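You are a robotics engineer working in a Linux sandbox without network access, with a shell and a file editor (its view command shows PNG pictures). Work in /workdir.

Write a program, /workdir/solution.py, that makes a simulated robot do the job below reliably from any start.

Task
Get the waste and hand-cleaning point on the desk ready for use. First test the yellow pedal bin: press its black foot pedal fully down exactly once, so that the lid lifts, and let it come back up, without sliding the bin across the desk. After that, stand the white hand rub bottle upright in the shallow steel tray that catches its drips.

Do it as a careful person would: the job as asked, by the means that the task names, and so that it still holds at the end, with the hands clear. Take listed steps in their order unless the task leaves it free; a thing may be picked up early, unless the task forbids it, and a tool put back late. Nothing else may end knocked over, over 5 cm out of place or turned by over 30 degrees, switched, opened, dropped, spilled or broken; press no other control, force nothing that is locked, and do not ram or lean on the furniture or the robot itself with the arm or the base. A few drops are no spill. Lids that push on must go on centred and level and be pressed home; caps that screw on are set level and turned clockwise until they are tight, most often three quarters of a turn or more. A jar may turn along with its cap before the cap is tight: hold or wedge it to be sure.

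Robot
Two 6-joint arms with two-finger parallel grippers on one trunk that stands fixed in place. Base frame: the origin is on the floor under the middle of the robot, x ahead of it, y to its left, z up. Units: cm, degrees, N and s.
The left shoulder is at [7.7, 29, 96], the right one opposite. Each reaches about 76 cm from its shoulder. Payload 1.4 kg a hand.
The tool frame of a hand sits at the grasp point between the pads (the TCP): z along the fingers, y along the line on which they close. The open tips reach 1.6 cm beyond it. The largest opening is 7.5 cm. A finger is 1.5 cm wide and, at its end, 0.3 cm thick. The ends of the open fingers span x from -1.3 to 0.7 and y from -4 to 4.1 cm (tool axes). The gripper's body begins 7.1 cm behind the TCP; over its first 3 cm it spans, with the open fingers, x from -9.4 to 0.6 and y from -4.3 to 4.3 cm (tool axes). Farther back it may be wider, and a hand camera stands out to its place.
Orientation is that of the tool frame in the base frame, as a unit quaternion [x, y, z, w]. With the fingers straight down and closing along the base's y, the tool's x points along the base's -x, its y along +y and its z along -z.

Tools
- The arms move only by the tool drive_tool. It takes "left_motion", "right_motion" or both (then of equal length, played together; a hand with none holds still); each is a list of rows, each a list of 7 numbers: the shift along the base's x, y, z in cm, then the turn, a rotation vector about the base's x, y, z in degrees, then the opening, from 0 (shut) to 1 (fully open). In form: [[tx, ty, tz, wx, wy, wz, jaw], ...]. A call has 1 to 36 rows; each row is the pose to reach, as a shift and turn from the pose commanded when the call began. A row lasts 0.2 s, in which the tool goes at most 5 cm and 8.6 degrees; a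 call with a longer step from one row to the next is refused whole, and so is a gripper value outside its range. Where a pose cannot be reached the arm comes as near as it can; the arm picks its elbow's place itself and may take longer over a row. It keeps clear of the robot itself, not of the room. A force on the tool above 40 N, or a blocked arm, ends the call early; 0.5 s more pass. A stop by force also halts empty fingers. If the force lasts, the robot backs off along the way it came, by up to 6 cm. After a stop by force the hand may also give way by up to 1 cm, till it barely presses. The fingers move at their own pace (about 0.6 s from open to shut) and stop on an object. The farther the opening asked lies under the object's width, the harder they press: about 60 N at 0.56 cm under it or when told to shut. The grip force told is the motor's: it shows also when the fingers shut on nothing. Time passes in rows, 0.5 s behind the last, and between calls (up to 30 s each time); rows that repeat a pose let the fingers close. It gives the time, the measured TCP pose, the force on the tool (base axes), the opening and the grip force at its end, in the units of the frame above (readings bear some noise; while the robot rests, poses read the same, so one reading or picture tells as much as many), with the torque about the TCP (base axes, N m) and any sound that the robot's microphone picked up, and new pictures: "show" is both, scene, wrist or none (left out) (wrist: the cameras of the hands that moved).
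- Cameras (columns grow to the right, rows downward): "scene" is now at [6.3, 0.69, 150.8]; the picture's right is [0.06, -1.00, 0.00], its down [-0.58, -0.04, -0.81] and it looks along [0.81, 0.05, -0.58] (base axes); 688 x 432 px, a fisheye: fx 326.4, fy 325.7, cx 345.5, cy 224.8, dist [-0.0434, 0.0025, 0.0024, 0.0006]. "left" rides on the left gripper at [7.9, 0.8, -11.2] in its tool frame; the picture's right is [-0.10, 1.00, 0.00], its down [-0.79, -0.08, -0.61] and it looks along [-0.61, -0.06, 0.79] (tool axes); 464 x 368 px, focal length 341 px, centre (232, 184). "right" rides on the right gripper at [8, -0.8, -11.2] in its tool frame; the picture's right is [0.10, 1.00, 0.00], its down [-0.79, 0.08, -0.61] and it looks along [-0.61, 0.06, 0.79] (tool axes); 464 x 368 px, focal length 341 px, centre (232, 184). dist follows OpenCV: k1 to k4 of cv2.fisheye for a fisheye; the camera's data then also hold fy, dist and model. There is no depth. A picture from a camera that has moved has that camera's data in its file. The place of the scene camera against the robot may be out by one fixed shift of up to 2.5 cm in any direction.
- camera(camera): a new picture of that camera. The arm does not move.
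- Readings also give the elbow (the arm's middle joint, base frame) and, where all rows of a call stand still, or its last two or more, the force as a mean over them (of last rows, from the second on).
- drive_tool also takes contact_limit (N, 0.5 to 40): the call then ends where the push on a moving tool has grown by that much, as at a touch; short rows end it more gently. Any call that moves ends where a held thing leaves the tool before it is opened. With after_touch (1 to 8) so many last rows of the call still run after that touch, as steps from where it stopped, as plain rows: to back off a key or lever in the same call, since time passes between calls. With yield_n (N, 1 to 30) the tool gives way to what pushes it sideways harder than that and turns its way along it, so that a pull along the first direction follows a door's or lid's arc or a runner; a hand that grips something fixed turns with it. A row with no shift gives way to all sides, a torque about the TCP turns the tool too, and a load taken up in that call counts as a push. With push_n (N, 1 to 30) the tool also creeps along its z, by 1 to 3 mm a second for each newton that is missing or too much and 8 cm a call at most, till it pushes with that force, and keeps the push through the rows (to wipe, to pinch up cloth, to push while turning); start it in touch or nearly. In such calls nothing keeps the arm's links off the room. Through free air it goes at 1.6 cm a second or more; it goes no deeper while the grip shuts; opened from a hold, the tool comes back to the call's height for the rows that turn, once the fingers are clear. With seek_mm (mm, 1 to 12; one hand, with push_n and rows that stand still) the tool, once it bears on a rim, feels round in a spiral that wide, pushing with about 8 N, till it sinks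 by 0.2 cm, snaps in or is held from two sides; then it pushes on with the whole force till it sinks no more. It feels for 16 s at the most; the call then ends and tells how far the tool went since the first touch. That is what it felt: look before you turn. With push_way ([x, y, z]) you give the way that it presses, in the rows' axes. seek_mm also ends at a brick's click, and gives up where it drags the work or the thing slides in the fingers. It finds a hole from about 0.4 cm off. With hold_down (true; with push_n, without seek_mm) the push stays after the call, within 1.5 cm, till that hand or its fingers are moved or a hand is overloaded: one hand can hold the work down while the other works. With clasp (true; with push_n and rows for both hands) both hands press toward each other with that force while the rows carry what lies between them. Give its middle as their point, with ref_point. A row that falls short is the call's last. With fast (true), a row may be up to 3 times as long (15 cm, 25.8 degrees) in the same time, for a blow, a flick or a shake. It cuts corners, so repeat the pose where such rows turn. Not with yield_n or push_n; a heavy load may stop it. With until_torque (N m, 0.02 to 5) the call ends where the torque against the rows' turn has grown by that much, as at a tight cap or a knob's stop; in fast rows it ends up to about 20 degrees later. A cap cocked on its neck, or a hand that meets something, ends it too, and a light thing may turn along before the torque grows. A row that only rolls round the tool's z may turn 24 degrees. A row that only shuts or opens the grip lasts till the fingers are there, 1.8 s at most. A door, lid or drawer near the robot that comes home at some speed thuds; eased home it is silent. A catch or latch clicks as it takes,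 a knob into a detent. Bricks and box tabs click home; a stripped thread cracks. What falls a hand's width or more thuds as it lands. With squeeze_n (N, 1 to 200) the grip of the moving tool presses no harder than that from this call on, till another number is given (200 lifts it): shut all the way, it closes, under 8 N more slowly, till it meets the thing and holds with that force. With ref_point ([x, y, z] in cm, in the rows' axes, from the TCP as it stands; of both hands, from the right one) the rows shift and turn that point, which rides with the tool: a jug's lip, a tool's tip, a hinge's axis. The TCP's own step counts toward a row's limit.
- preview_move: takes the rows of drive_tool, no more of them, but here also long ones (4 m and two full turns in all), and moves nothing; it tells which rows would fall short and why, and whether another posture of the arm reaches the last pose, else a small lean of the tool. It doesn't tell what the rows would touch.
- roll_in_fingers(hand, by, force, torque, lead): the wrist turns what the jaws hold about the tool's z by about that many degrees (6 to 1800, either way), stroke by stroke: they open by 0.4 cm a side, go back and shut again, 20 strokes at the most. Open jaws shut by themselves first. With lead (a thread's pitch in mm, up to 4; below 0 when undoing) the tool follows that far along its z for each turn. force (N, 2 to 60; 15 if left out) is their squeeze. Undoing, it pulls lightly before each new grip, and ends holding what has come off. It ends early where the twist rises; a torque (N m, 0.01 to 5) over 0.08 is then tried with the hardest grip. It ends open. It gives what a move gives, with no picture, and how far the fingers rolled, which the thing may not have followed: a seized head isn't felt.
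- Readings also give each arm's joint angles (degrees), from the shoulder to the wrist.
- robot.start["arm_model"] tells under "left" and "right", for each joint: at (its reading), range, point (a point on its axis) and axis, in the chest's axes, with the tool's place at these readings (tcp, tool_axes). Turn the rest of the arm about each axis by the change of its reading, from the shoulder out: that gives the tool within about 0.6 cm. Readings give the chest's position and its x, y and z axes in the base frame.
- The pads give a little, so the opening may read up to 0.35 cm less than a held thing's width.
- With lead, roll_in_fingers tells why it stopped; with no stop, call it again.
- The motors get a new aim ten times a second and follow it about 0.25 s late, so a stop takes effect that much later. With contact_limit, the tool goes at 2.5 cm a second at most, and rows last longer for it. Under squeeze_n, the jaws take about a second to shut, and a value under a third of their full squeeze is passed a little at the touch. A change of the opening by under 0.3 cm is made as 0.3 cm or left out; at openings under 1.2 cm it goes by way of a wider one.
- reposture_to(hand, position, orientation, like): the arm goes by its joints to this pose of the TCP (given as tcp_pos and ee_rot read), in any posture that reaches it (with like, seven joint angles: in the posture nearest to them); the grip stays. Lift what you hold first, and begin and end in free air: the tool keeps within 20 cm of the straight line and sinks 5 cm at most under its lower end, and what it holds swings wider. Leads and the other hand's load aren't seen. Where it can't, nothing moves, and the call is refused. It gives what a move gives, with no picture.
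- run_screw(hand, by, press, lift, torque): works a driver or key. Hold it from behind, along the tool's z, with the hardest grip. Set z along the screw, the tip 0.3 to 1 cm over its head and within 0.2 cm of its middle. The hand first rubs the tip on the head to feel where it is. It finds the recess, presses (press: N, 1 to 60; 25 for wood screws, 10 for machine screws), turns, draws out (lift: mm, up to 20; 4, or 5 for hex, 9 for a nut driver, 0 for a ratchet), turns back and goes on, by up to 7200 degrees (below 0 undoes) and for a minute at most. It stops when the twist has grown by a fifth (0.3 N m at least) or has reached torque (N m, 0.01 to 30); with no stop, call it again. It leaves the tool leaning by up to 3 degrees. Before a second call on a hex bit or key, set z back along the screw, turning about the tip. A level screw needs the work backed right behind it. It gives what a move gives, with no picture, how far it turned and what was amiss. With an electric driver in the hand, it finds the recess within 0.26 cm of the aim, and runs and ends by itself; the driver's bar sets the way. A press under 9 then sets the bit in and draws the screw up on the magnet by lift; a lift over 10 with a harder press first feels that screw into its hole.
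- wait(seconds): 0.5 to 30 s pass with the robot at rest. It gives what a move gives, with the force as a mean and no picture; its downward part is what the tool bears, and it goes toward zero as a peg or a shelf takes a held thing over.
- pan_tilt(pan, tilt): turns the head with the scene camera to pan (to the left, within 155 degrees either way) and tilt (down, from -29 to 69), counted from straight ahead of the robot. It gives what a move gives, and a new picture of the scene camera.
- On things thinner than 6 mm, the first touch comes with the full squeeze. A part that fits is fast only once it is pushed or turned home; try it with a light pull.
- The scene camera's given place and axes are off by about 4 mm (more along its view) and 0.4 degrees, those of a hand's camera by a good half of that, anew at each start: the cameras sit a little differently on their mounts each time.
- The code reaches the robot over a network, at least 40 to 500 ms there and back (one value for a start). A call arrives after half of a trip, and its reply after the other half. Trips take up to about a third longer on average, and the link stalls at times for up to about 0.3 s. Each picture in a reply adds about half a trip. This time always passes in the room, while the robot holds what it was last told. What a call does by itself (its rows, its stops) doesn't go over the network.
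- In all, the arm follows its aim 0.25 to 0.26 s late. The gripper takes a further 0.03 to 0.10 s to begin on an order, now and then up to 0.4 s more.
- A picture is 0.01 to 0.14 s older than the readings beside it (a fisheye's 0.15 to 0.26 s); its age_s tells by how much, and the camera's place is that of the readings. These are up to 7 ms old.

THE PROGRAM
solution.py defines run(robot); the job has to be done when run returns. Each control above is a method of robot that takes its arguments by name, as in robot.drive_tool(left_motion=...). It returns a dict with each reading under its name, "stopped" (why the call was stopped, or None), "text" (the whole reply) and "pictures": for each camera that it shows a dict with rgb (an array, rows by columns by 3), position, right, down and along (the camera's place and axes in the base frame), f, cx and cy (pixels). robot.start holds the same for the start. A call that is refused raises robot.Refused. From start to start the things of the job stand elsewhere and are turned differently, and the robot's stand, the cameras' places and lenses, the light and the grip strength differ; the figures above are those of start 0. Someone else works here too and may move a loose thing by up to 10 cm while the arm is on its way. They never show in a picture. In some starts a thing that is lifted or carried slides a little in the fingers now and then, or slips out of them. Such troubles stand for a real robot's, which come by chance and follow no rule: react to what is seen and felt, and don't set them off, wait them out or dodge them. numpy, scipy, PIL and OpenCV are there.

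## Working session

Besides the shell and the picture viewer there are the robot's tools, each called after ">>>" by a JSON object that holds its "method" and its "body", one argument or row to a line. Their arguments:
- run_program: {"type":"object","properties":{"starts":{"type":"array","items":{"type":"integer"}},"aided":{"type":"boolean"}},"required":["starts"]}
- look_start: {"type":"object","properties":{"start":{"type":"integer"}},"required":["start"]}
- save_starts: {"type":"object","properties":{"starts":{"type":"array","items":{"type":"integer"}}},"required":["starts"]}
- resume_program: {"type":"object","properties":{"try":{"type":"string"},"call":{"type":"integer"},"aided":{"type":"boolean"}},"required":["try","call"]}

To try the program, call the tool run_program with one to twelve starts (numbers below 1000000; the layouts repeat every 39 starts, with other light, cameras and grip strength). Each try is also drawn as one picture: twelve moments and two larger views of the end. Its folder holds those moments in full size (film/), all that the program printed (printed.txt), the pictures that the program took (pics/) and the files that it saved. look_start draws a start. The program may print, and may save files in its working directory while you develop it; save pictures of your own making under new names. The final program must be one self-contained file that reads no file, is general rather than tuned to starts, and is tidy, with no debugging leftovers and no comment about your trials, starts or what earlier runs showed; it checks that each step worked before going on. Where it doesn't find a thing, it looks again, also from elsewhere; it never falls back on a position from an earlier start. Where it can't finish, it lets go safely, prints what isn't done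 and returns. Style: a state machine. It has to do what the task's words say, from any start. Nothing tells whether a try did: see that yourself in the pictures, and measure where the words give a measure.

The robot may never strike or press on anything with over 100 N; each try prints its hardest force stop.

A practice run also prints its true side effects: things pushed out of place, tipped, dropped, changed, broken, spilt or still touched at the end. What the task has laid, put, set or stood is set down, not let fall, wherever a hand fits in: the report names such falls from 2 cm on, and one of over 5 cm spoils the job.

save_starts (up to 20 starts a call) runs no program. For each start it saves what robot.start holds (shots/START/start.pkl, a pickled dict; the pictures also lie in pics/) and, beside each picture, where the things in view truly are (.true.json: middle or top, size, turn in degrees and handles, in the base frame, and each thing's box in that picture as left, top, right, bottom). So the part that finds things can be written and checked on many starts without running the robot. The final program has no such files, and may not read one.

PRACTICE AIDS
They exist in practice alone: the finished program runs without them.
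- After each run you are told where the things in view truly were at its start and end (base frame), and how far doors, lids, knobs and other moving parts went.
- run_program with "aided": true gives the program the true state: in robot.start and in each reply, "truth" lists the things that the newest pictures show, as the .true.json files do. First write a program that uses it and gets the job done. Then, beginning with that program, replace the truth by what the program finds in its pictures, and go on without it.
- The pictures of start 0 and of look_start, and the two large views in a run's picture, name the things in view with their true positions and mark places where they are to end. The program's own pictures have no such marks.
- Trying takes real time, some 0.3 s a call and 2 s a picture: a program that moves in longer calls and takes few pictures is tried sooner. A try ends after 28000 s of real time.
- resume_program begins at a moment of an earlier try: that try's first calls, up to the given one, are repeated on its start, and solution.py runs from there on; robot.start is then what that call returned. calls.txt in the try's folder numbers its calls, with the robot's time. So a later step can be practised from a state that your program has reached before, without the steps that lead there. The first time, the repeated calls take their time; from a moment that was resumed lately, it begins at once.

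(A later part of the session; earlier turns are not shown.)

View /workdir/view/z.png

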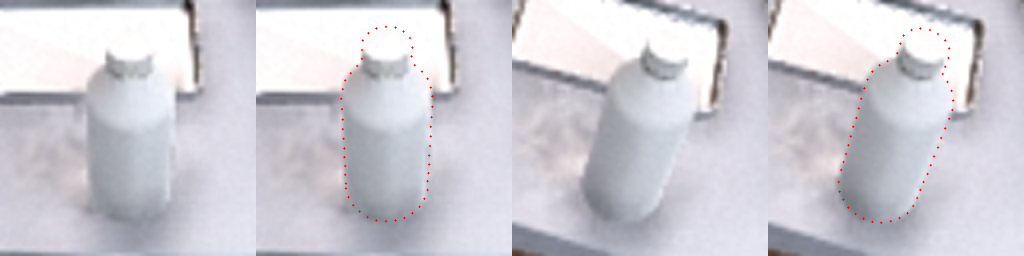

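```bash
cd /workdir/dev; cat t54.py | cut -c1-220; time python3 t54.py s 2>&1 | tail -8 | cut -c1-500
```

```text
# regression of the scene finders
from t48 import jobs
import S,pickle,numpy as np,time
from S import *
from multiprocessing import Pool
top=lambda:max(x[0] for x in S.NOTES['scan']['fits'])
def one(job):
    n,p,sh,b,t=job; lay=Layout(); spots=desk_spots(Pose(*b).of(PEDAL_SPOT),60); t0=time.time()
    f=find_bottle(View(p,sh),lay,spots); F=S.NOTES['scan']['fits']; t0=time.time()-t0
    e=lambda q:99 if t is None else np.linalg.norm((q.origin-t)[:2])
    return n,max([s for s,q in F if e(q)<2],default=0),max([s for s,q in F if e(q)>=2],default=0),e(f) if f else 0,t0
def two(job):
    d,i=job; lay=Layout(); lay.bottle=standing(d['tray'][1]); lay.home=Pose(*d['bottle']); t0=time.time()
    f=find_fallen_bottle(View(d['new'][i],d['shift']),lay,View(d['old'],d['shift']))
    return d['run'][:3]+'_'+d['run'][9:]+'.%d'%i,top(),f and tuple(f),time.time()-t0
if __name__=='__main__':
  import sys
  with Pool(2) as P:
    if 's' in sys.argv[1]:
        R=P.map(one,jobs(),8); P_=lambda L,k:' '.join('%s:%.2f'%(r[0],r[k]) for r in L)
        print('true',P_(sorted([r for r in R if r[0][0]!='F'],key=lambda r:r[1])[:7],1),'\nfalse',P_(sorted(R,key=lambda r:-r[2])[:5],2),'\nerr',P_(sorted(R,key=lambda r:-r[3])[:6],3),np.mean([r[4] for r in R]))
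    if 'f' in sys.argv[1]:
        D=pickle.load(open('fallen.pkl','rb')); J=[(d,i) for d in D for i in ((0,3) if len(d['new'])>1 else (0,))]
        R=P.map(two,J,1); old=pickle.load(open('fall_c.pkl','rb')); pickle.dump(R,open('fall_new.pkl','wb'))
        for (n,s,f,_),(_,C,_) in zip(R,old):
            ref=Pose(*max(C,key=lambda c:c['g']*c['sh']**.5)['p']); e=np.linalg.norm(Pose(*f).of(18*UP)-ref.of(18*UP)) if f else -1
            if s<.45 or e>1.5: print('%s %.2f e%.1f'%(n,s,e),end=' | ')
        print(np.mean([r[3] for r in R]))
true 7.2:0.15 7.0:0.18 7.1:0.22 26.0:0.24 1168.0:0.25 1138.2:0.26 115.1:0.26 
false 1170.end:0.16 1131.end:0.16 1173.end:0.15 1185.end:0.15 1134.end:0.15 
err 44.0:1.01 26.2:0.79 115.1:0.76 1131.0:0.62 1149.0:0.58 7.1:0.58 0.3142650433075734
real	0m56.073s
user	1m49.331s
sys	0m1.518s
```

```bash
cd /workdir && cmp solution.py dev/final_052.py && echo same && wc -l solution.py && diff -r dev/src dev/src_bak7; ls dev/src
```

```text
same
1475 solution.py
diff -r dev/src/50_plan.py dev/src_bak7/50_plan.py
117,119c117
<     # The hand's camera will correct the pitch by a few degrees, and the tray should be in reach even so.
<     risk = sum(np.isinf(ndimage.minimum_filter1d(setting, size, mode="constant", cval=-np.inf)) for size in (3, 5))
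<     merit, k = best(taking + setting - 1.5 * risk - staleness(rotations, tried))
---
>     merit, k = best(taking + setting - staleness(rotations, tried))
00_head.py
10_kin.py
20_view.py
30_things.py
40_arm.py
50_plan.py
60_job.py
```

```bash
cd /workdir && cat dev/src/00_head.py dev/src/10_kin.py dev/src/20_view.py
```

```text
"""Test the pedal bin once, then stand the hand rub bottle in its drip tray.

Lengths are in cm, angles in degrees and forces in N, all in the robot's base frame.
"""
from enum import Enum, auto
from functools import cached_property, partial
from itertools import cycle, product, takewhile
from typing import NamedTuple

import cv2
import numpy as np
from scipy import ndimage
from scipy.spatial import ConvexHull
from scipy.spatial.transform import Rotation

UP = np.array([0.0, 0.0, 1.0])


def unit(vectors):
    return vectors / (np.linalg.norm(vectors, axis=-1, keepdims=True) + 1e-12)


def turned(axes, *angles):
    """Rotation matrices for turns about the named axes, one after the other."""
    angles = np.stack(np.broadcast_arrays(*angles), axis=-1)
    matrices = Rotation.from_euler(axes, angles.reshape(-1, len(axes)), degrees=True).as_matrix()
    return matrices.reshape(*angles.shape[:-1], 3, 3)


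def heading(angle):
    return np.array([np.cos(np.radians(angle)), np.sin(np.radians(angle)), 0.0])


def bearing(vector):
    return np.degrees(np.arctan2(vector[1], vector[0]))


def twisted(vectors):
    """Rotation matrices for rotation vectors."""
    return Rotation.from_rotvec(np.radians(vectors)).as_matrix()


class Pose(NamedTuple):
    rotation: np.ndarray
    origin: np.ndarray

    def of(self, points):
        """Where points given in this frame lie in the base frame."""
        return points @ self.rotation.T + self.origin

    def __matmul__(self, other):
        return Pose(self.rotation @ other.rotation, self.of(other.origin))

    def inverse(self):
        return Pose(self.rotation.T, -self.origin @ self.rotation)


def lathe(*profile):
    """Points of a solid of revolution about z, given as (radius, height) pairs."""
    angle = np.radians(np.arange(0, 360, 5))
    return np.concatenate([np.stack([r * np.cos(angle), r * np.sin(angle), np.full_like(angle, h)], axis=1)
                           for r, h in profile])


def slab(length, width, corner, *profile):
    """Points of a plate with rounded corners, given as (inset, height) pairs."""
    angle = np.radians(np.arange(5, 360, 10))
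    way = np.stack([np.cos(angle), np.sin(angle)], axis=1)
    core = np.sign(way) * [length / 2 - corner, width / 2 - corner]
    return np.concatenate([np.column_stack([core + (corner - inset) * way, np.full_like(angle, h)])
                           for inset, h in profile])


# ---------------------------------------------------------------- the arms' geometry

# Joint order: swing, shoulder, elbow, wrist pitch, wrist yaw, wrist roll.
SHOULDER_OUT, UPPER_ARM, FOREARM, WRIST = 2.0, 26.4, np.array([24.5, 0.0, 6.0]), 7.4
TCP_IN_WRIST = np.array([4.4, 0.0, 16.63])
FINGERTIP = np.array([0.0, 0.0, 1.6])
LEVEL_TOOL = np.array([[0.0, 0.0, 1.0], [0.0, 1.0, 0.0], [-1.0, 0.0, 0.0]])
MOST_SPAN = 51.45  # from shoulder to wrist, with the elbow still a little bent
JOINT_LOW = np.array([-140.0, -70.0, 20.0, -84.0, -80.0, -112.0])
JOINT_HIGH = np.array([140.0, 112.0, 165.0, 84.0, 80.0, 112.0])
STIFFNESS = np.array([80.0, 80.0, 80.0, 11.0, 10.0, 10.0])  # N m per radian

# Balls (x, y, z, radius) in the tool frame that fill out one finger, the gripper and its camera.
FINGER_BALLS = np.array([[-0.3, 0.2, 0.9, 0.8], [-0.4, 0.4, -1.2, 1.1], [-0.9, 0.8, -3.6, 1.5], [-0.9, 1.0, -6.0, 1.6],
                         [-3.4, 1.0, -6.0, 1.6], [-6.0, 0.6, -7.2, 1.1], [-8.3, 0.6, -7.6, 1.0]])
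BODY_BALLS = np.array([[x, y, -8.2, 1.2] for x in (-8.4, -5.7, -3.0, -0.4) for y in (-3.3, 0.0, 3.3)]
                      + [[x, y, -11.0, 1.8] for x in (-7.6, -4.4, -1.2) for y in (-3.8, 0.0, 3.8)]
                      + [[-4.4, 0.0, z, 3.3] for z in (-14.0, -17.0)])
CAMERA_BALLS = np.array([[8.5, 0.0, -12.0, 2.1], [5.5, 0.0, -12.3, 1.0], [2.5, 0.0, -12.6, 1.0]])
# Corners of the convex pieces of one finger and of the gripper's body, as its own camera sees them.
FINGER_PIECES = [np.array([[x, y, z] for x in (-1.3, 0.7) for y, z in corners])
                 for corners in ([(0, 1.6), (0.3, 1.6), (0, -1.2), (0.8, -1.2)],
                                 [(0, -1.2), (0.8, -1.2), (2.9, -5.0), (2.9, -7.0), (0, -7.0)])]
BODY_PIECE = np.array(list(product((-9.4, 0.6), (-6.0, 6.0), (-9.5, -6.4))))


def tool_axes(yaw, pitch, roll=0.0):
    """Tool orientation with the fingers heading along yaw and pitch degrees below level."""
    return turned("ZYX", yaw, pitch, roll) @ LEVEL_TOOL


class Chain:
    """The kinematics of one arm. Postures are arrays of joint angles and may be stacked."""

    def __init__(self, start, side):
        self.side, self.sign = side, 1.0 if side == "left" else -1.0
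        points = np.array(start["arm_model"][side]["point"]) + start["chest position"]
        self.base = np.array([points[0, 0], points[0, 1], points[1, 2]])

    def posture(self, reply):
        swing, shoulder, _, elbow, pitch, yaw, roll = reply[self.side + "_joint angles"]
        return np.array([-self.sign * swing, shoulder, elbow, pitch, self.sign * (yaw - 90), -self.sign * roll])

    def frames(self, posture):
        """Origins and axes of the links from the turret to the tool."""
        swing, shoulder, elbow, pitch, yaw, roll = np.moveaxis(posture, -1, 0)
        axes = [turned("Z", swing), turned("ZY", swing, shoulder), turned("ZY", swing, shoulder + elbow - 90),
                turned("ZY", swing, shoulder + elbow - 90 + pitch)]
        axes.append(axes[3] @ turned("Z", yaw))
        axes.append(axes[4] @ turned("X", roll) @ LEVEL_TOOL)
        links = [SHOULDER_OUT * axes[0][..., 0], UPPER_ARM * axes[1][..., 2], axes[2] @ FOREARM,
                 WRIST * axes[3][..., 0], axes[5] @ TCP_IN_WRIST]
        return self.base + np.cumsum([0 * links[0], *links], axis=0), axes

    def tool(self, posture):
        origins, axes = self.frames(posture)
        return origins[5], axes[5]

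    def solve(self, position, rotation, short=1.0):
        """The posture for a tool pose, or for one that falls so much short of it; NaN where there is none."""
        wrist = position - rotation @ TCP_IN_WRIST - self.base
        swing = np.degrees(np.arctan2(wrist[..., 1], wrist[..., 0]))
        local = turned("Z", -swing) @ rotation @ LEVEL_TOOL.T
        pitch = np.arctan2(-local[..., 2, 0], local[..., 0, 0])
        yaw = np.arcsin(np.clip(local[..., 1, 0], -1, 1))
        roll = np.arctan2(-local[..., 1, 2], local[..., 1, 1])
        out = np.hypot(wrist[..., 0], wrist[..., 1]) - SHOULDER_OUT - WRIST * np.cos(pitch)
        up = wrist[..., 2] + WRIST * np.sin(pitch)
        fore = np.linalg.norm(FOREARM)
        span = np.where(np.hypot(out, up) < MOST_SPAN + short, np.clip(np.hypot(out, up), 2.0, MOST_SPAN), np.nan)
        bend = np.arccos((span ** 2 - UPPER_ARM ** 2 - fore ** 2) / (2 * UPPER_ARM * fore))
        shoulder = np.arctan2(out, up) - np.arctan2(fore * np.sin(bend), UPPER_ARM + fore * np.cos(bend))
        elbow = bend + np.arctan2(FOREARM[2], FOREARM[0])
        rest = np.degrees([shoulder, elbow, pitch - shoulder - elbow + np.pi / 2, yaw, roll])
        posture = np.stack([swing, *rest], axis=-1)
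        return np.where(allowed(posture)[..., None], posture, np.nan)

    def torques(self, posture, push, at):
        """Joint torques (N m) with which the tool point `at` exerts the force `push`."""
        origins, axes = self.frames(posture)
        point = origins[5] + axes[5] @ at
        hinges = [axes[0][..., 2], axes[1][..., 1], axes[2][..., 1], axes[3][..., 1], axes[4][..., 2], axes[4][..., 0]]
        return np.stack([np.sum(np.cross(point - origins[min(k, 4)], push) * hinge, axis=-1)
                         for k, hinge in enumerate(hinges)], axis=-1) / 100

    def balls(self, posture, opening):
        """Centres and radii of balls that fill out the arm; those of the two fingers come first."""
        origins, axes = self.frames(posture)
        finger = FINGER_BALLS + [0, opening / 2, 0, 0]
        hand = np.concatenate([finger, finger * [1, -1, 1, 1], BODY_BALLS,
                               CAMERA_BALLS + [0, 0.8 * self.sign, 0, 0]])
        links = [(5, hand),
                 (3, np.array([[0, -1.5, 0, 3.8], [0, 1.5, 0, 3.8], [3.5, 0, 3.5, 3.2], [7.4, 0, 5.8, 3.7]])),
                 (2, np.array([[x, 0, 6.0, 3.4] for x in range(6, 23, 4)] + [[2, 0, 4, 4.6], [0, 0, 0, 5.2]])),
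                 (1, np.array([[0, 0, z, 3.6] for z in range(0, 22, 4)]))]
        centres = [origins[k][..., None, :] + balls[:, :3] @ np.swapaxes(axes[k], -1, -2) for k, balls in links]
        return np.concatenate(centres, axis=-2), np.concatenate([balls[:, 3] for _, balls in links])

    def parked(self, swing):
        """The arm folded over its shoulder, clear of everything on the desk."""
        swing = np.clip(swing, JOINT_LOW[0] + 5, JOINT_HIGH[0] - 5)
        return self.solve(self.base + 26 * heading(swing) + 5 * UP, tool_axes(swing, 78))


def allowed(posture):
    return np.all((posture > JOINT_LOW) & (posture < JOINT_HIGH), axis=-1)


# ---------------------------------------------------------------- pictures

class View:
    """A picture together with the camera that took it."""

    def __init__(self, picture, shift=(0.0, 0.0, 0.0)):
        self.rgb = np.asarray(picture["rgb"], np.float32)
        self.eye = np.asarray(picture["position"], float) + shift
        self.axes = np.array([picture["right"], picture["down"], picture["along"]], float)
        self.focal = np.array([picture["f"], picture.get("fy", picture["f"])], float)
        self.centre = np.array([picture["cx"], picture["cy"]], float) - 0.5
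        self.dist = picture["dist"] if picture.get("model") == "fisheye" else None
        self.size = np.array(self.rgb.shape[1::-1])
        self.hidden = np.zeros(self.rgb.shape[:2], np.uint8)

    def project(self, points):
        local = (np.asarray(points, float) - self.eye) @ self.axes.T
        if self.dist is None:
            scale = 1.0 / np.maximum(local[..., 2], 1e-3)
        else:
            radius = np.hypot(local[..., 0], local[..., 1]) + 1e-9
            angle = np.arctan2(radius, local[..., 2])
            scale = angle * np.polyval([*self.dist[::-1], 1.0], angle ** 2) / radius
        return local[..., :2] * scale[..., None] * self.focal + self.centre

    def rays(self, pixels):
        flat = (np.asarray(pixels, float) - self.centre) / self.focal
        bent = np.linalg.norm(flat, axis=-1, keepdims=True) + 1e-9
        angle = np.arctan(bent)
        if self.dist is not None:
            for _ in range(8):
                angle = bent / np.polyval([*self.dist[::-1], 1.0], angle ** 2)
        return np.concatenate([flat / bent * np.sin(angle), np.cos(angle)], axis=-1) @ self.axes

    def on_level(self, pixels, height):
        """The points at this height that these pixels show."""
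        rays = self.rays(pixels)
        return self.eye + rays * (height - self.eye[2]) / np.minimum(rays[..., 2:], -0.05)

    def redraw(self, other, height):
        """The tone of another view, redrawn so that what lies at this height shows where it does in this one."""
        pixels = np.stack(np.meshgrid(*map(np.arange, self.size)), axis=-1)
        return sample(other.tone, other.project(self.on_level(pixels, height)))

    def shows(self, pixels, margin=3):
        """Which pixels lie in the picture and are not covered by anything known."""
        inside = np.all((pixels >= margin) & (pixels <= self.size - 1 - margin), axis=-1)
        return inside & (nearest(self.hidden, pixels) == 0)

    def share_shown(self, points):
        return self.shows(self.project(points)).mean()

    def before(self, solid, points):
        """Which points lie on lines of sight that pass through this convex solid, or just by it."""
        flatten = flattener(self.eye, solid.mean(axis=0))
        sides = ConvexHull(flatten(solid)).equations
        return (flatten(points) @ sides[:, :2].T + sides[:, 2]).max(axis=1) < 0.006

    def cover(self, solids, margin):
        """Mark what lies behind these convex solids as not to be seen."""
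        for solid in solids:
            ahead = solid[(solid - self.eye) @ self.axes[2] > 0.1]
            if len(ahead):
                hull = cv2.convexHull(np.rint(self.project(ahead)).astype(np.int32))
                cv2.fillConvexPoly(self.hidden, hull, 1)
                cv2.polylines(self.hidden, [hull], True, 1, 2 * margin + 1)

    def cover_balls(self, centres, radii):
        """Mark what lies behind these balls as not to be seen."""
        sizes = radii * self.focal[0] / np.linalg.norm(centres - self.eye, axis=1)
        for pixel, size in zip(np.rint(self.project(centres)).astype(int).tolist(), sizes):
            cv2.circle(self.hidden, pixel, int(size), 1, -1)

    @cached_property
    def smooth(self):
        return cv2.GaussianBlur(self.rgb, (0, 0), 0.8)

    @cached_property
    def tone(self):
        """Logarithmic colour, in which an edge is as strong in shade as in light."""
        return np.log(self.smooth + 25.0)

    @cached_property
    def is_pale(self):
        low, high = self.smooth.min(axis=2), self.smooth.max(axis=2)
        return (low > 0.68 * high) & (low > 0.4 * np.percentile(low, 80))

    @cached_property
    def is_yellow(self):
        red, green, blue = np.moveaxis(self.smooth, -1, 0)
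        return (green - blue > 0.45 * green + 12) & (green > 0.74 * red) & (green < 1.2 * red)

    @cached_property
    def is_wood(self):
        red, green, blue = np.moveaxis(self.smooth, -1, 0)
        return (red > 1.3 * blue) & (red > 1.1 * green) & (green < 2 * blue + 10) & (red > 35)

    @cached_property
    def yellow(self):
        """How yellow each pixel is: 0 for grey, about 1 for the bin."""
        red, green, blue = np.moveaxis(self.smooth, -1, 0)
        amount = np.minimum(red, green) - blue - 3 * np.maximum(red - 1.35 * green, 0)
        return np.maximum(amount, 0) / (np.median(amount[self.is_yellow]) if self.is_yellow.any() else 255)

    @cached_property
    def dark(self):
        """How dark each pixel is beside the bin's yellow, from 0 to 1."""
        level = np.median(self.smooth[self.is_yellow, 0]) if self.is_yellow.any() else 160
        return np.clip((0.8 - self.smooth.max(axis=2) / level) / 0.3, 0, 1)


def grid(left, right, top, bottom, step):
    return np.mgrid[left:right:step, top:bottom:step].reshape(2, -1).T


def grain(image, faint, blur):
    """Direction of the edges in an image as complex numbers of doubled angle, at most 1 long."""
    slope = np.atleast_3d(cv2.Sobel(image, cv2.CV_32F, 1, 0) + 1j * cv2.Sobel(image, cv2.CV_32F, 0, 1)) / 8
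    field = (slope ** 2).mean(axis=2) / ((np.abs(slope) ** 2).mean(axis=2) + faint ** 2)
    return ndimage.gaussian_filter(field, blur).astype(np.complex64)


def alignment(grains, normals):
    """1 where an outline with these normals runs along the edges, -1 where it crosses them."""
    return (grains * (normals[:, 0] - 1j * normals[:, 1]) ** 2).real


def nearest(image, pixels):
    """Values of an image at the pixels nearest to an array of places."""
    index = np.clip(np.rint(pixels), 0, np.array(image.shape[1::-1]) - 1).astype(int)
    return image[index[..., 1], index[..., 0]]


def sample(image, pixels):
    """Values of an image at an array of sub-pixel places."""
    x, y = pixels[..., 0], pixels[..., 1]
    if image.ndim == 2:
        return ndimage.map_coordinates(image, [y, x], order=1, mode="nearest")
    return np.stack([sample(image[..., k], pixels) for k in range(image.shape[2])], axis=-1)


def flattener(eye, target):
    """The projection of an ideal camera at eye that looks at target."""
    ahead = unit(target - eye)
    right = unit(np.cross(ahead, UP))
    axes = np.array([right, np.cross(ahead, right), ahead])

    def flatten(points):
        local = (points - eye) @ axes.T
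        return local[:, :2] / np.maximum(local[:, 2:], 0.5)
    return flatten


def outline(eye, solids, spacing=0.009):
    """Points on the joint silhouette of convex solids seen from eye, and its direction there."""
    flatten = flattener(eye, np.concatenate(solids).mean(axis=0))
    hulls = [ConvexHull(flatten(solid)) for solid in solids]
    points, ways = [], []
    for solid, hull in zip(solids, hulls):
        loop = np.append(hull.vertices, hull.vertices[0])
        rays = unit(solid[loop] - eye)
        along = np.append(0.0, np.cumsum(np.linalg.norm(np.diff(rays, axis=0), axis=1)))
        at = np.arange(spacing / 2, along[-1], spacing)
        point = np.stack([np.interp(at, along, solid[loop, k]) for k in range(3)], axis=1)
        way = unit(np.diff(solid[loop], axis=0)[np.searchsorted(along, at) - 1])
        keep = np.ones(len(at), bool)
        for other in hulls:
            if other is not hull:
                sides = flatten(point) @ other.equations[:, :2].T + other.equations[:, 2]
                keep &= sides.max(axis=1) > 1e-4
        points.append(point[keep])
        ways.append(way[keep])
    return np.concatenate(points), np.concatenate(ways)


def in_picture(view, points, ways):
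    """Pixels of outline points, and the outward normals there."""
    pixels = view.project(points)
    along = unit(view.project(points + 0.05 * ways) - pixels)
    return pixels, np.stack([along[..., 1], -along[..., 0]], axis=-1)


def edge_strength(slope, sign):
    return sign * slope.mean(axis=-1) if sign else np.sqrt((slope ** 2).mean(axis=-1))


def find_edges(image, pixels, normals, reach, sign):
    """Offset along each normal to the best edge within reach, and that edge's strength."""
    steps = np.arange(-reach - 1.5, reach + 1.6, 0.5)
    along = np.stack([-normals[:, 1], normals[:, 0]], axis=1)
    line = pixels[:, None] + steps[None, :, None] * normals[:, None]
    profile = sum(sample(image, line + side * along[:, None]) for side in (-1.2, 0.0, 1.2)) / 3
    slope = np.atleast_3d(profile[:, 4:] - profile[:, :-4]) / 2
    strength = np.maximum(edge_strength(slope, sign), 0.0)
    steps = steps[2:-2]
    before, here, after = strength[:, :-2], strength[:, 1:-1], strength[:, 2:]
    merit = np.sqrt(here) * np.exp(-0.5 * (steps[1:-1] / reach) ** 2) * ((here >= before) & (here > after))
    rows, best = np.arange(len(pixels)), merit.argmax(axis=1)
    before, here, after = before[rows, best], here[rows, best], after[rows, best]
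    fraction = np.clip(0.5 * (after - before) / np.maximum(2 * here - before - after, 1e-9), -0.5, 0.5)
    return steps[1:-1][best] + 0.5 * fraction, here * (merit[rows, best] > 0)


class Part(NamedTuple):
    """Convex solids whose joint outline shows as an edge in a picture."""
    solids: list
    image: np.ndarray   # the form of the picture in which the edge shows best
    sign: int           # +1: the image rises outwards, -1: it falls, 0: either
    faint: float        # the weakest slope that counts as an edge
    behind: tuple = ()  # the parts that may hide this one


class Fit:
    """Lays the outlines of a model on the edges of a picture.

    place(values) gives the model's pose. guess and spread are what is known
    of the values beforehand. shares tells for each part how much of its outline fits.
    """

    def __init__(self, view, parts, place, guess, spread):
        self.view, self.parts, self.place = view, parts, place
        self.guess, self.spread = np.array(guess, float), np.array(spread, float)
        self.values = self.guess.copy()
        self.shares = np.zeros(len(parts))

    @property
    def pose(self):
        return self.place(self.values)

    def trace(self, k):
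        """Part k's outline, where other parts leave it free: own points, pixels and normals."""
        view, pose = self.view, self.pose
        points, ways = outline(view.eye, [pose.of(solid) for solid in self.parts[k].solids])
        pixels, normals = in_picture(view, points, ways)
        free = (points - view.eye) @ view.axes[2] > 1.0
        for j in self.parts[k].behind:
            for solid in self.parts[j].solids:
                free &= ~view.before(pose.of(solid), points)
        return (points[free] - pose.origin) @ pose.rotation, pixels[free], normals[free]

    def slide(self, field, reach, step, depth):
        """The shift in the picture at which the outlines run best along the grain, and how well.

        Only those stretches count that are pale at a depth of so many pixels inside.
        """
        view = self.view
        _, pixels, normals = map(np.concatenate, zip(*map(self.trace, range(len(self.parts)))))
        seen = np.any([view.shows(pixels + shift) for shift in reach / 2 * grid(-1, 2, -1, 2, 1)], axis=0)
        least = 0.6 * max(seen.sum(), min(len(seen), 60))
        stride = 1 + seen.sum() // 120
        pixels, normals = pixels[seen][::stride], normals[seen][::stride]
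        shifts = grid(-reach, reach + 1, -reach, reach + 1, step)
        moved = pixels + shifts[:, None]
        free = view.shows(moved)
        match = alignment(nearest(field, moved), normals) * nearest(view.is_pale, moved - depth * normals)
        score = np.sum(match * free, axis=1) / np.maximum(free.sum(axis=1), least / stride + 1)
        return shifts[score.argmax()], score.max()

    def search(self, merit, rounds=7, draws=300):
        """Draw values ever closer round those that merit(array of values) likes best."""
        random = np.random.default_rng(0)
        root = np.diag(1.3 * self.spread)
        for _ in range(rounds):
            values = self.values + random.standard_normal((draws, len(self.values))) @ root.T
            score = merit(values) - 0.002 * np.sum(((values - self.guess) / self.spread) ** 2, axis=1)
            best = values[np.argsort(-score)[:draws // 10]]
            self.values = best.mean(axis=0)
            root = np.linalg.cholesky(1.3 * np.cov(best.T) + 0.1 * root @ root.T)
        return self

    def refine(self, reaches, start=None):
        """Pull the outlines onto the nearest edges, looking ever less far for them."""
        self.values = self.values if start is None else start
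        for reach in reaches:
            found = []
            for k, part in enumerate(self.parts):
                points, pixels, normals = self.trace(k)
                seen = self.view.shows(pixels)
                offset, strength = find_edges(part.image, pixels[seen], normals[seen], reach, part.sign)
                found.append((points[seen], pixels[seen] + offset[:, None] * normals[seen],
                              normals[seen], strength > part.faint))
            soft = max(0.5, reach / 4)
            for _ in range(4):
                miss = np.concatenate(self.misses(self.values, found))
                slopes = np.stack([(np.concatenate(self.misses(self.values + step, found)) - miss) / 1e-3
                                   for step in 1e-3 * np.diag(self.spread)], axis=1)
                weight = 0.25 / (soft ** 2 + miss ** 2)
                self.values = self.values - self.spread * np.linalg.solve(
                    (slopes.T * weight) @ slopes + np.eye(len(self.values)),
                    slopes.T @ (weight * miss) + (self.values - self.guess) / self.spread)
        self.shares = np.array([np.sum(np.abs(miss) < 1.2) / max(len(item[0]), 15)
                                for miss, item in zip(self.misses(self.values, found), found)])
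        return self

    def misses(self, values, found):
        pose = self.place(values)
        return [np.sum((self.view.project(pose.of(points)) - edges) * normals, axis=1)[good]
                for points, edges, normals, good in found]
```

```bash
cd /workdir && cat dev/src/30_things.py
```

```text
# ---------------------------------------------------------------- the things on the desk

DESK = 75.0

# Each thing's frame lies in the middle of its foot. The bin's pedal points along -x.
BIN_RADIUS, BIN_HEIGHT = 12.1, 37.4
BIN_FOOT = lathe((12.3, 0.0), (12.3, 2.45))
BIN_WALL = lathe((BIN_RADIUS, 2.45), (BIN_RADIUS, 33.5))
BIN_LID = lathe((12.55, 34.9), (12.55, 35.7), (10.8, BIN_HEIGHT))
LID_HINGE = np.array([12.5, 0.0, 34.9])
PEDAL = slab(4.87, 9.25, 1.1, (0.45, 3.2), (0.0, 3.65), (0.0, 3.9), (0.45, 4.35)) - [15.04, 0.0, 0.0]
PEDAL_SPOT = np.array([-15.0, 0.0, 4.4])
BIN = [BIN_FOOT, BIN_WALL, BIN_LID, PEDAL]

BOTTLE_RADIUS, BOTTLE_HEIGHT, CAP_RADIUS = 3.4, 19.0, 1.77
BOTTLE = [lathe((2.5, 0.0), (3.13, 0.27), (BOTTLE_RADIUS, 0.9), (BOTTLE_RADIUS, 13.06), (3.32, 13.52),
                (3.08, 14.03), (1.48, 16.54)),
          lathe((1.48, 16.45), (1.48, 16.97)),
          lathe((CAP_RADIUS, 16.97), (CAP_RADIUS, 18.87), (1.64, BOTTLE_HEIGHT))]
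CAP_TOP = lathe((1.72, BOTTLE_HEIGHT))
BOTTLE_ROOM = lathe(*[(BOTTLE_RADIUS + 1.2, height) for height in range(0, 15, 2)], (2.8, BOTTLE_HEIGHT + 1))
# Radius, height and relative tone of bands on the near side of the bottle, as it stands lit from above.
BOTTLE_SHADING = np.array([(-1.0, 19.0, 0.22), (0.9, 19.0, 0.22), (CAP_RADIUS, 17.5, -0.16), (2.5, 14.9, 0.06),
                           (BOTTLE_RADIUS, 11.0, -0.07), (BOTTLE_RADIUS, 7.5, -0.11), (BOTTLE_RADIUS, 4.0, -0.16)])
GRIP_HEIGHT, BOTTLE_WEIGHT = 17.7, 5.0

TRAY_HEIGHT, TRAY_FLOOR = 1.8, 0.3
TRAY_RIM = slab(19.8, 11.8, 1.6, (0.0, 1.45))
TRAY_BED = slab(18.55, 10.55, 1.0, (0.0, 0.65))


def bin_merit(view, place, pixels):
    """Rates poses of the bin by whether these pixels are yellow on its wall and dark on pedal and foot."""
    pixels = pixels[view.shows(pixels)]
    rays = view.rays(pixels)
    yellow, dark = np.clip(4 * (sample(view.yellow, pixels) - 0.45), -1, 1), 2 * sample(view.dark, pixels) - 1
    pedal_box = np.array([PEDAL.min(axis=0), PEDAL.max(axis=0)])[:, None]

    def rate(values):
        rotation, origin = place(values)
        eye, ways = (view.eye - origin) @ rotation, rays @ rotation
        square, dot = ways[:, 0] ** 2 + ways[:, 1] ** 2, ways[:, :2] @ eye[:2]
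        root = dot ** 2 - square * (eye[:2] @ eye[:2] - BIN_RADIUS ** 2)
        height = np.where((root > 0) & (dot < 0), eye[2] - ways[:, 2] * (dot + np.sqrt(np.abs(root))) / square, -1)
        crossings = (pedal_box - eye) / ways
        black = (crossings.min(axis=0).max(axis=1) < crossings.max(axis=0).min(axis=1)) | (np.abs(height - 1.3) < 1.3)
        return (dark[black].sum() + yellow[~black & (height > 0) & (height < 34)].sum()) / 500
    return lambda draws: np.array([rate(values) for values in draws])


def bin_parts(view, faint):
    return [Part([PEDAL], view.tone, 1, 0.025),
            Part([BIN_WALL, BIN_LID], view.yellow, -1, faint, behind=(0,)),
            Part([BIN_FOOT], view.tone, 1, 0.04, behind=(0, 1))]


def yellow_patch(view, least):
    """Pixels of the largest yellow patch that is not far out at the side, or None where it has too few."""
    mask = cv2.morphologyEx(view.is_yellow.astype(np.uint8), cv2.MORPH_CLOSE, np.ones((9, 9), np.uint8))
    _, labels, stats, middles = cv2.connectedComponentsWithStats(mask)
    areas = stats[1:, cv2.CC_STAT_AREA] * (view.rays(middles[1:]) @ view.axes[2] > 0.6)
    if areas.max(initial=0) < least:
        return None
    return np.argwhere(labels == 1 + areas.argmax())[:, ::-1]


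def find_bin(view):
    """The bin's pose as the head camera shows it, or None."""
    patch = yellow_patch(view, 1000)
    if patch is None:
        return None
    middle = view.on_level(patch.mean(axis=0), DESK + BIN_HEIGHT / 2 + 3)

    def place(values):
        return Pose(turned("Z", values[3]), values[:3])
    fit = Fit(view, bin_parts(view, 0.04), place, [*middle[:2], DESK, bearing(middle - view.eye)], [4, 4, 2, 35])
    (left, top), (right, bottom) = patch.min(axis=0) - 15, patch.max(axis=0) + 30
    pixels = np.concatenate([grid(left, right, top, bottom, 4), grid(left, right, bottom - 70, bottom, 2)])
    fit.search(bin_merit(view, place, pixels), rounds=9).refine((5, 3, 2))
    note('bin', shares=fit.shares, fit=fit)
    return fit.pose if fit.shares[0] > 0.4 and fit.shares[1] > 0.5 else None


def lid_angle(view, bin_pose):
    """How far the lid stands open, or None where it is not to be seen."""
    def place(values):
        return Pose(bin_pose.rotation @ turned("Y", values[0]), bin_pose.of(LID_HINGE))
    fit = Fit(view, [Part([BIN_LID - LID_HINGE], view.yellow, -1, 0.04)], place, [0], [90])
    angles, scores = np.arange(-4.0, 96.0), []
    for angle in angles:
        fit.values = [angle]
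        _, pixels, normals = fit.trace(0)
        step = sample(view.yellow, pixels - 1.5 * normals) - sample(view.yellow, pixels + 1.5 * normals)
        scores.append(np.mean(step * view.shows(pixels)))
    note('lid', score=max(scores))
    return angles[np.argmax(scores)] if max(scores) > 0.1 else None


def standing(foot):
    return Pose(np.eye(3), np.array([*foot[:2], DESK]))


def has_fallen(bottle):
    return bottle.rotation[2, 2] < 0.5


def desk_spots(around, radius):
    """Places on the desk, 10 cm apart, that cover a circle."""
    steps = grid(-7, 8, -7, 8, 1) * 10.0
    return [np.array([*(around[:2] + step), DESK]) for step in steps if np.linalg.norm(step) < radius + 3]


def lay(view, parts, pose):
    """The fit of a thing that may lie a little shifted and turned on its level."""
    def place(values):
        return Pose(turned("Z", values[2]) @ pose.rotation, pose.origin + [values[0], values[1], 0])
    return Fit(view, parts, place, np.zeros(3), [1.0, 1.0, 6.0])


def edge_hits(view, parts, poses, grains, depth):
    """For each pose in sight, how well the outlines run along the grain within some 6 cm of it, and where."""
    field = grains(blur=1.2)
    for pose in poses:
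        middle = pose.of(parts[0].solids[0].mean(axis=0))
        pixel, scale = view.project(middle), view.focal[0] / np.linalg.norm(middle - view.eye)
        if np.all((pixel > 0) & (pixel < view.size)):
            shift, score = lay(view, parts, pose).slide(field, 2 * int(3 * scale), 2, depth)
            yield score, pose._replace(origin=pose.origin + view.on_level(pixel + shift, middle[2]) - middle)


def confirm(view, parts, hits, last, grains, depth, shortlist=12):
    """Lay the outlines of a pale thing on the best hits, and rate them anew.

    The pose in which it was last seen is favoured, and half hidden places elsewhere count for less.
    """
    field = grains(blur=0.7)
    hits = [(score, min(view.share_shown(pose.of(parts[0].solids[0])) / 0.7, 1.0), pose) for score, pose in hits]
    hits = sorted(hits, key=lambda hit: -hit[0] * hit[1])[:shortlist] + ([(0.0, 1.3, last)] if last else [])
    fits = [(weight, lay(view, parts, pose).refine((3, 2, 2))) for _, weight, pose in hits]
    return [(weight * fit.slide(field, 0, 1, depth)[1] * np.sqrt(fit.shares.mean()), fit.pose) for weight, fit in fits]


def likeliest(hits, least):
    note('scan', fits=hits)
    score, pose = max(hits, key=lambda hit: hit[0], default=(0.0, None))
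    return pose if score > least else None


def shading_match(view, feet):
    """How well the picture matches the shading of a bottle that stands at each of these places, 1 at best."""
    radii, heights, expected = BOTTLE_SHADING.T
    ways = turned("Z", bearing((view.eye - feet).T)[:, None] + [-55, 0, 55])[..., None, :, 0]
    pixels = view.project(feet[:, None, None] + radii[:, None] * ways + heights[:, None] * UP)
    tones = nearest(view.tone, pixels).mean(axis=-1)
    tones -= tones.mean(axis=(1, 2), keepdims=True)
    match = 2 * np.mean(tones * expected, axis=(1, 2)) / np.mean(tones ** 2 + expected ** 2, axis=(1, 2))
    return match * np.mean(nearest(view.is_pale, pixels) & view.shows(pixels), axis=(1, 2))


def find_bottle(view, layout, spots):
    """The pose of the bottle, standing near one of these spots, or None."""
    hits = []
    for spot in spots:
        feet = spot + np.pad(grid(-5, 5, -5, 5, 0.5), [(0, 0), (0, 1)])
        matches = shading_match(view, feet)
        hits.append((matches.max(), standing(feet[matches.argmax()])))
    parts = [Part(BOTTLE, view.tone, 0, 0.01), Part([CAP_TOP], view.tone, -1, 0.015)]
    last = layout.bottle if layout.bottle and not has_fallen(layout.bottle) else None
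    hits = confirm(view, parts, hits, last, partial(grain, view.tone, 0.012), 3)
    return likeliest([(score * max(*shading_match(view, pose.origin[None]), 0), pose) for score, pose in hits], 0.2)


def find_fallen_bottle(view, layout, first_view):
    """The pose of the bottle, lying near where it last was, or None. Edges that were there at first count for less."""
    def grains(blur):
        return grain(view.tone, 0.012, blur) - grain(view.redraw(first_view, DESK + 1.0), 0.012, blur) / 2
    parts = [Part(BOTTLE, view.tone, 0, 0.01)]
    poses = [Pose(axes, spot + BOTTLE_RADIUS * UP - BOTTLE_HEIGHT / 2 * axes[:, 2])
             for axes, spot in product(turned("ZY", range(0, 360, 6), 90), desk_spots(layout.bottle.origin, 30))]
    return likeliest(confirm(view, parts, edge_hits(view, parts, poses, grains, 3), None, grains, 3, 40), 0.31)


def find_tray(view, layout, spots):
    """The pose of the tray near one of these spots, or None."""
    view.cover(map(layout.bottle.of, BOTTLE), 3)
    parts = [Part([TRAY_RIM], view.tone, 1, 0.03), Part([TRAY_BED], view.tone, -1, 0.03)]
    poses = [Pose(*both) for both in product(turned("Z", np.arange(0, 180, 10)), spots)]
    grains = partial(grain, view.tone, 0.04)
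    return likeliest(confirm(view, parts, edge_hits(view, parts, poses, grains, 6), layout.tray, grains, 6), 0.33)


def find_panelling(view):
    """Upright cylinders (middle of the top, radius) round the wooden panelling that rises from the desk."""
    feet = np.stack(np.broadcast_arrays(*np.mgrid[0:96:3.0, -108:108:3.0], DESK), axis=-1)
    pixels = view.project(feet[..., None, :] + np.arange(0.5, 36, 0.5)[:, None] * UP)
    inside = ndimage.binary_opening(np.all(nearest(view.is_wood, pixels) & view.shows(pixels), axis=-1))
    border = feet[inside & ~ndimage.binary_erosion(inside, border_value=1)]
    return np.column_stack([border + 100 * UP, np.full(len(border), 3.0)])


def has_stayed(before, now, pose, solids):
    """Whether the edges round a thing are still best matched where it was. A hidden thing counts as unmoved."""
    points, ways = outline(now.eye, [pose.of(solid) for solid in solids])
    band = np.arange(-4, 5, 2)[:, None, None] * in_picture(now, points, ways)[1]
    shifts = np.pad(grid(-10, 11, -10, 11, 1), [(0, 0), (0, 1)])
    then, later = before.project(points) + band, now.project(points + shifts[:, None, None]) + band
    shown = before.shows(then) & now.shows(later)
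    old, new = (unit((shown * nearest(grain(view.tone, 0.012, 1.2), pixels)).reshape(len(shifts), -1))
                for view, pixels in ((before, then), (now, later)))
    counts, still = shown.sum(axis=(1, 2)), len(shifts) // 2
    likeness = np.sum(old * new.conj(), axis=1).real * counts / (counts + 30)
    note('stayed', n=counts[still], still=likeness[still], best=likeness.max(), at=shifts[likeness.argmax()], far=likeness[np.abs(shifts).max(1) > 2].max())
    return counts[still] < 80 or likeness[still] > max(likeness.max() - 0.05, 0.35)


def displaced(pose, values, pivot):
    """A pose shifted by the first three values, twisted about the pivot by the next three and spun by the last."""
    shifted = Pose(pose.rotation @ turned("Z", values[6]), pose.origin + values[:3] - pivot)
    return Pose(twisted(values[3:6]), pivot) @ shifted


def sight_pedal(view, tcp, bin_pose, expected, play):
    """The values by which the hand camera shows the bin displaced about the TCP, or None."""
    def place(values):
        return displaced(bin_pose, values, tcp)
    parts, spread = bin_parts(view, 0.01), play * np.array([1, 1, 1, 2.5, 2.5, 2.5, 3.5])
    pixels = grid(3, view.size[0], 3, view.size[1], 7)
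    fit = Fit(view, parts, place, expected, spread).search(bin_merit(view, place, pixels))
    # Shadow and gloss distort the pedal's dark patch, so other distances and heights are tried out, in two rounds.
    ways = np.pad([unit(fit.pose.of(PEDAL_SPOT) - view.eye), UP], [(0, 0), (0, 4)])
    fits = [Fit(view, parts, place, expected, spread).refine((10, 6, 3, 2))]
    for steps in (product((-1.4, 0.0, 1.0, 2.0, 3.0), (0.0, play)), product((-1.6, -0.8, 0.8, 1.6, 2.4), (0.0,))):
        fits += [Fit(view, parts, place, expected, spread).refine((10, 6, 3, 2), fit.values + step @ ways)
                 for step in steps]
        fit = max(fits, key=lambda fit: fit.shares @ [2, 1, 1])
    note('pedal', shares=fit.shares, values=fit.values, fit=fit)
    return fit.values if fit.shares[0] > 0.35 and fit.shares @ [2, 1, 1] > 2.0 else None


def sight_bottle(view, expected, play):
    """The bottle's pose as the hand camera shows it within play of the expected one, or None."""
    cap = expected.of(GRIP_HEIGHT * UP)
    ray = unit(cap - view.eye)

    def place(values):
        rotation = expected.rotation @ twisted([values[3], values[4], 0.0])
        return Pose(rotation, cap + values[:3] - GRIP_HEIGHT * rotation[:, 2])
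    parts, spread = [Part(BOTTLE, view.tone, 0, 0.006)], play * np.array([1, 1, 1, 1.3, 1.3])
    fit, grains, hits = Fit(view, parts, place, np.zeros(5), spread), partial(grain, view.tone, 0.008), []
    thin_edges = grains(blur=1.6) - 0.6 * grains(blur=6.0)
    for farther, lean in product(np.arange(-play, play + 0.1, play / 3), play * np.arange(-2, 3)):
        fit.values = np.append(farther * ray, lean * unit((ray @ expected.rotation)[:2]))
        scale = view.focal[0] / ((cap + farther * ray - view.eye) @ view.axes[2])
        shift, score = fit.slide(thin_edges, 3 * int(0.4 * play * scale), 3, 5)
        hits.append((score, fit.values + np.append(shift @ view.axes[:2] / scale, [0, 0])))
    field = grains(blur=1.0)
    fits = [Fit(view, parts, place, np.zeros(5), spread).refine((8, 5, 3, 2), values)
            for _, values in sorted(hits, key=lambda hit: -hit[0])[:3]]
    note('cap', **(lambda f: dict(score=f.slide(field, 0, 1, 5)[1], shares=f.shares, values=f.values, fit=f))(max(fits, key=lambda f: f.slide(field, 0, 1, 5)[1] * f.shares[0])))
    return likeliest([(fit.slide(field, 0, 1, 5)[1] * fit.shares[0], fit.pose) for fit in fits], 0.38)
```

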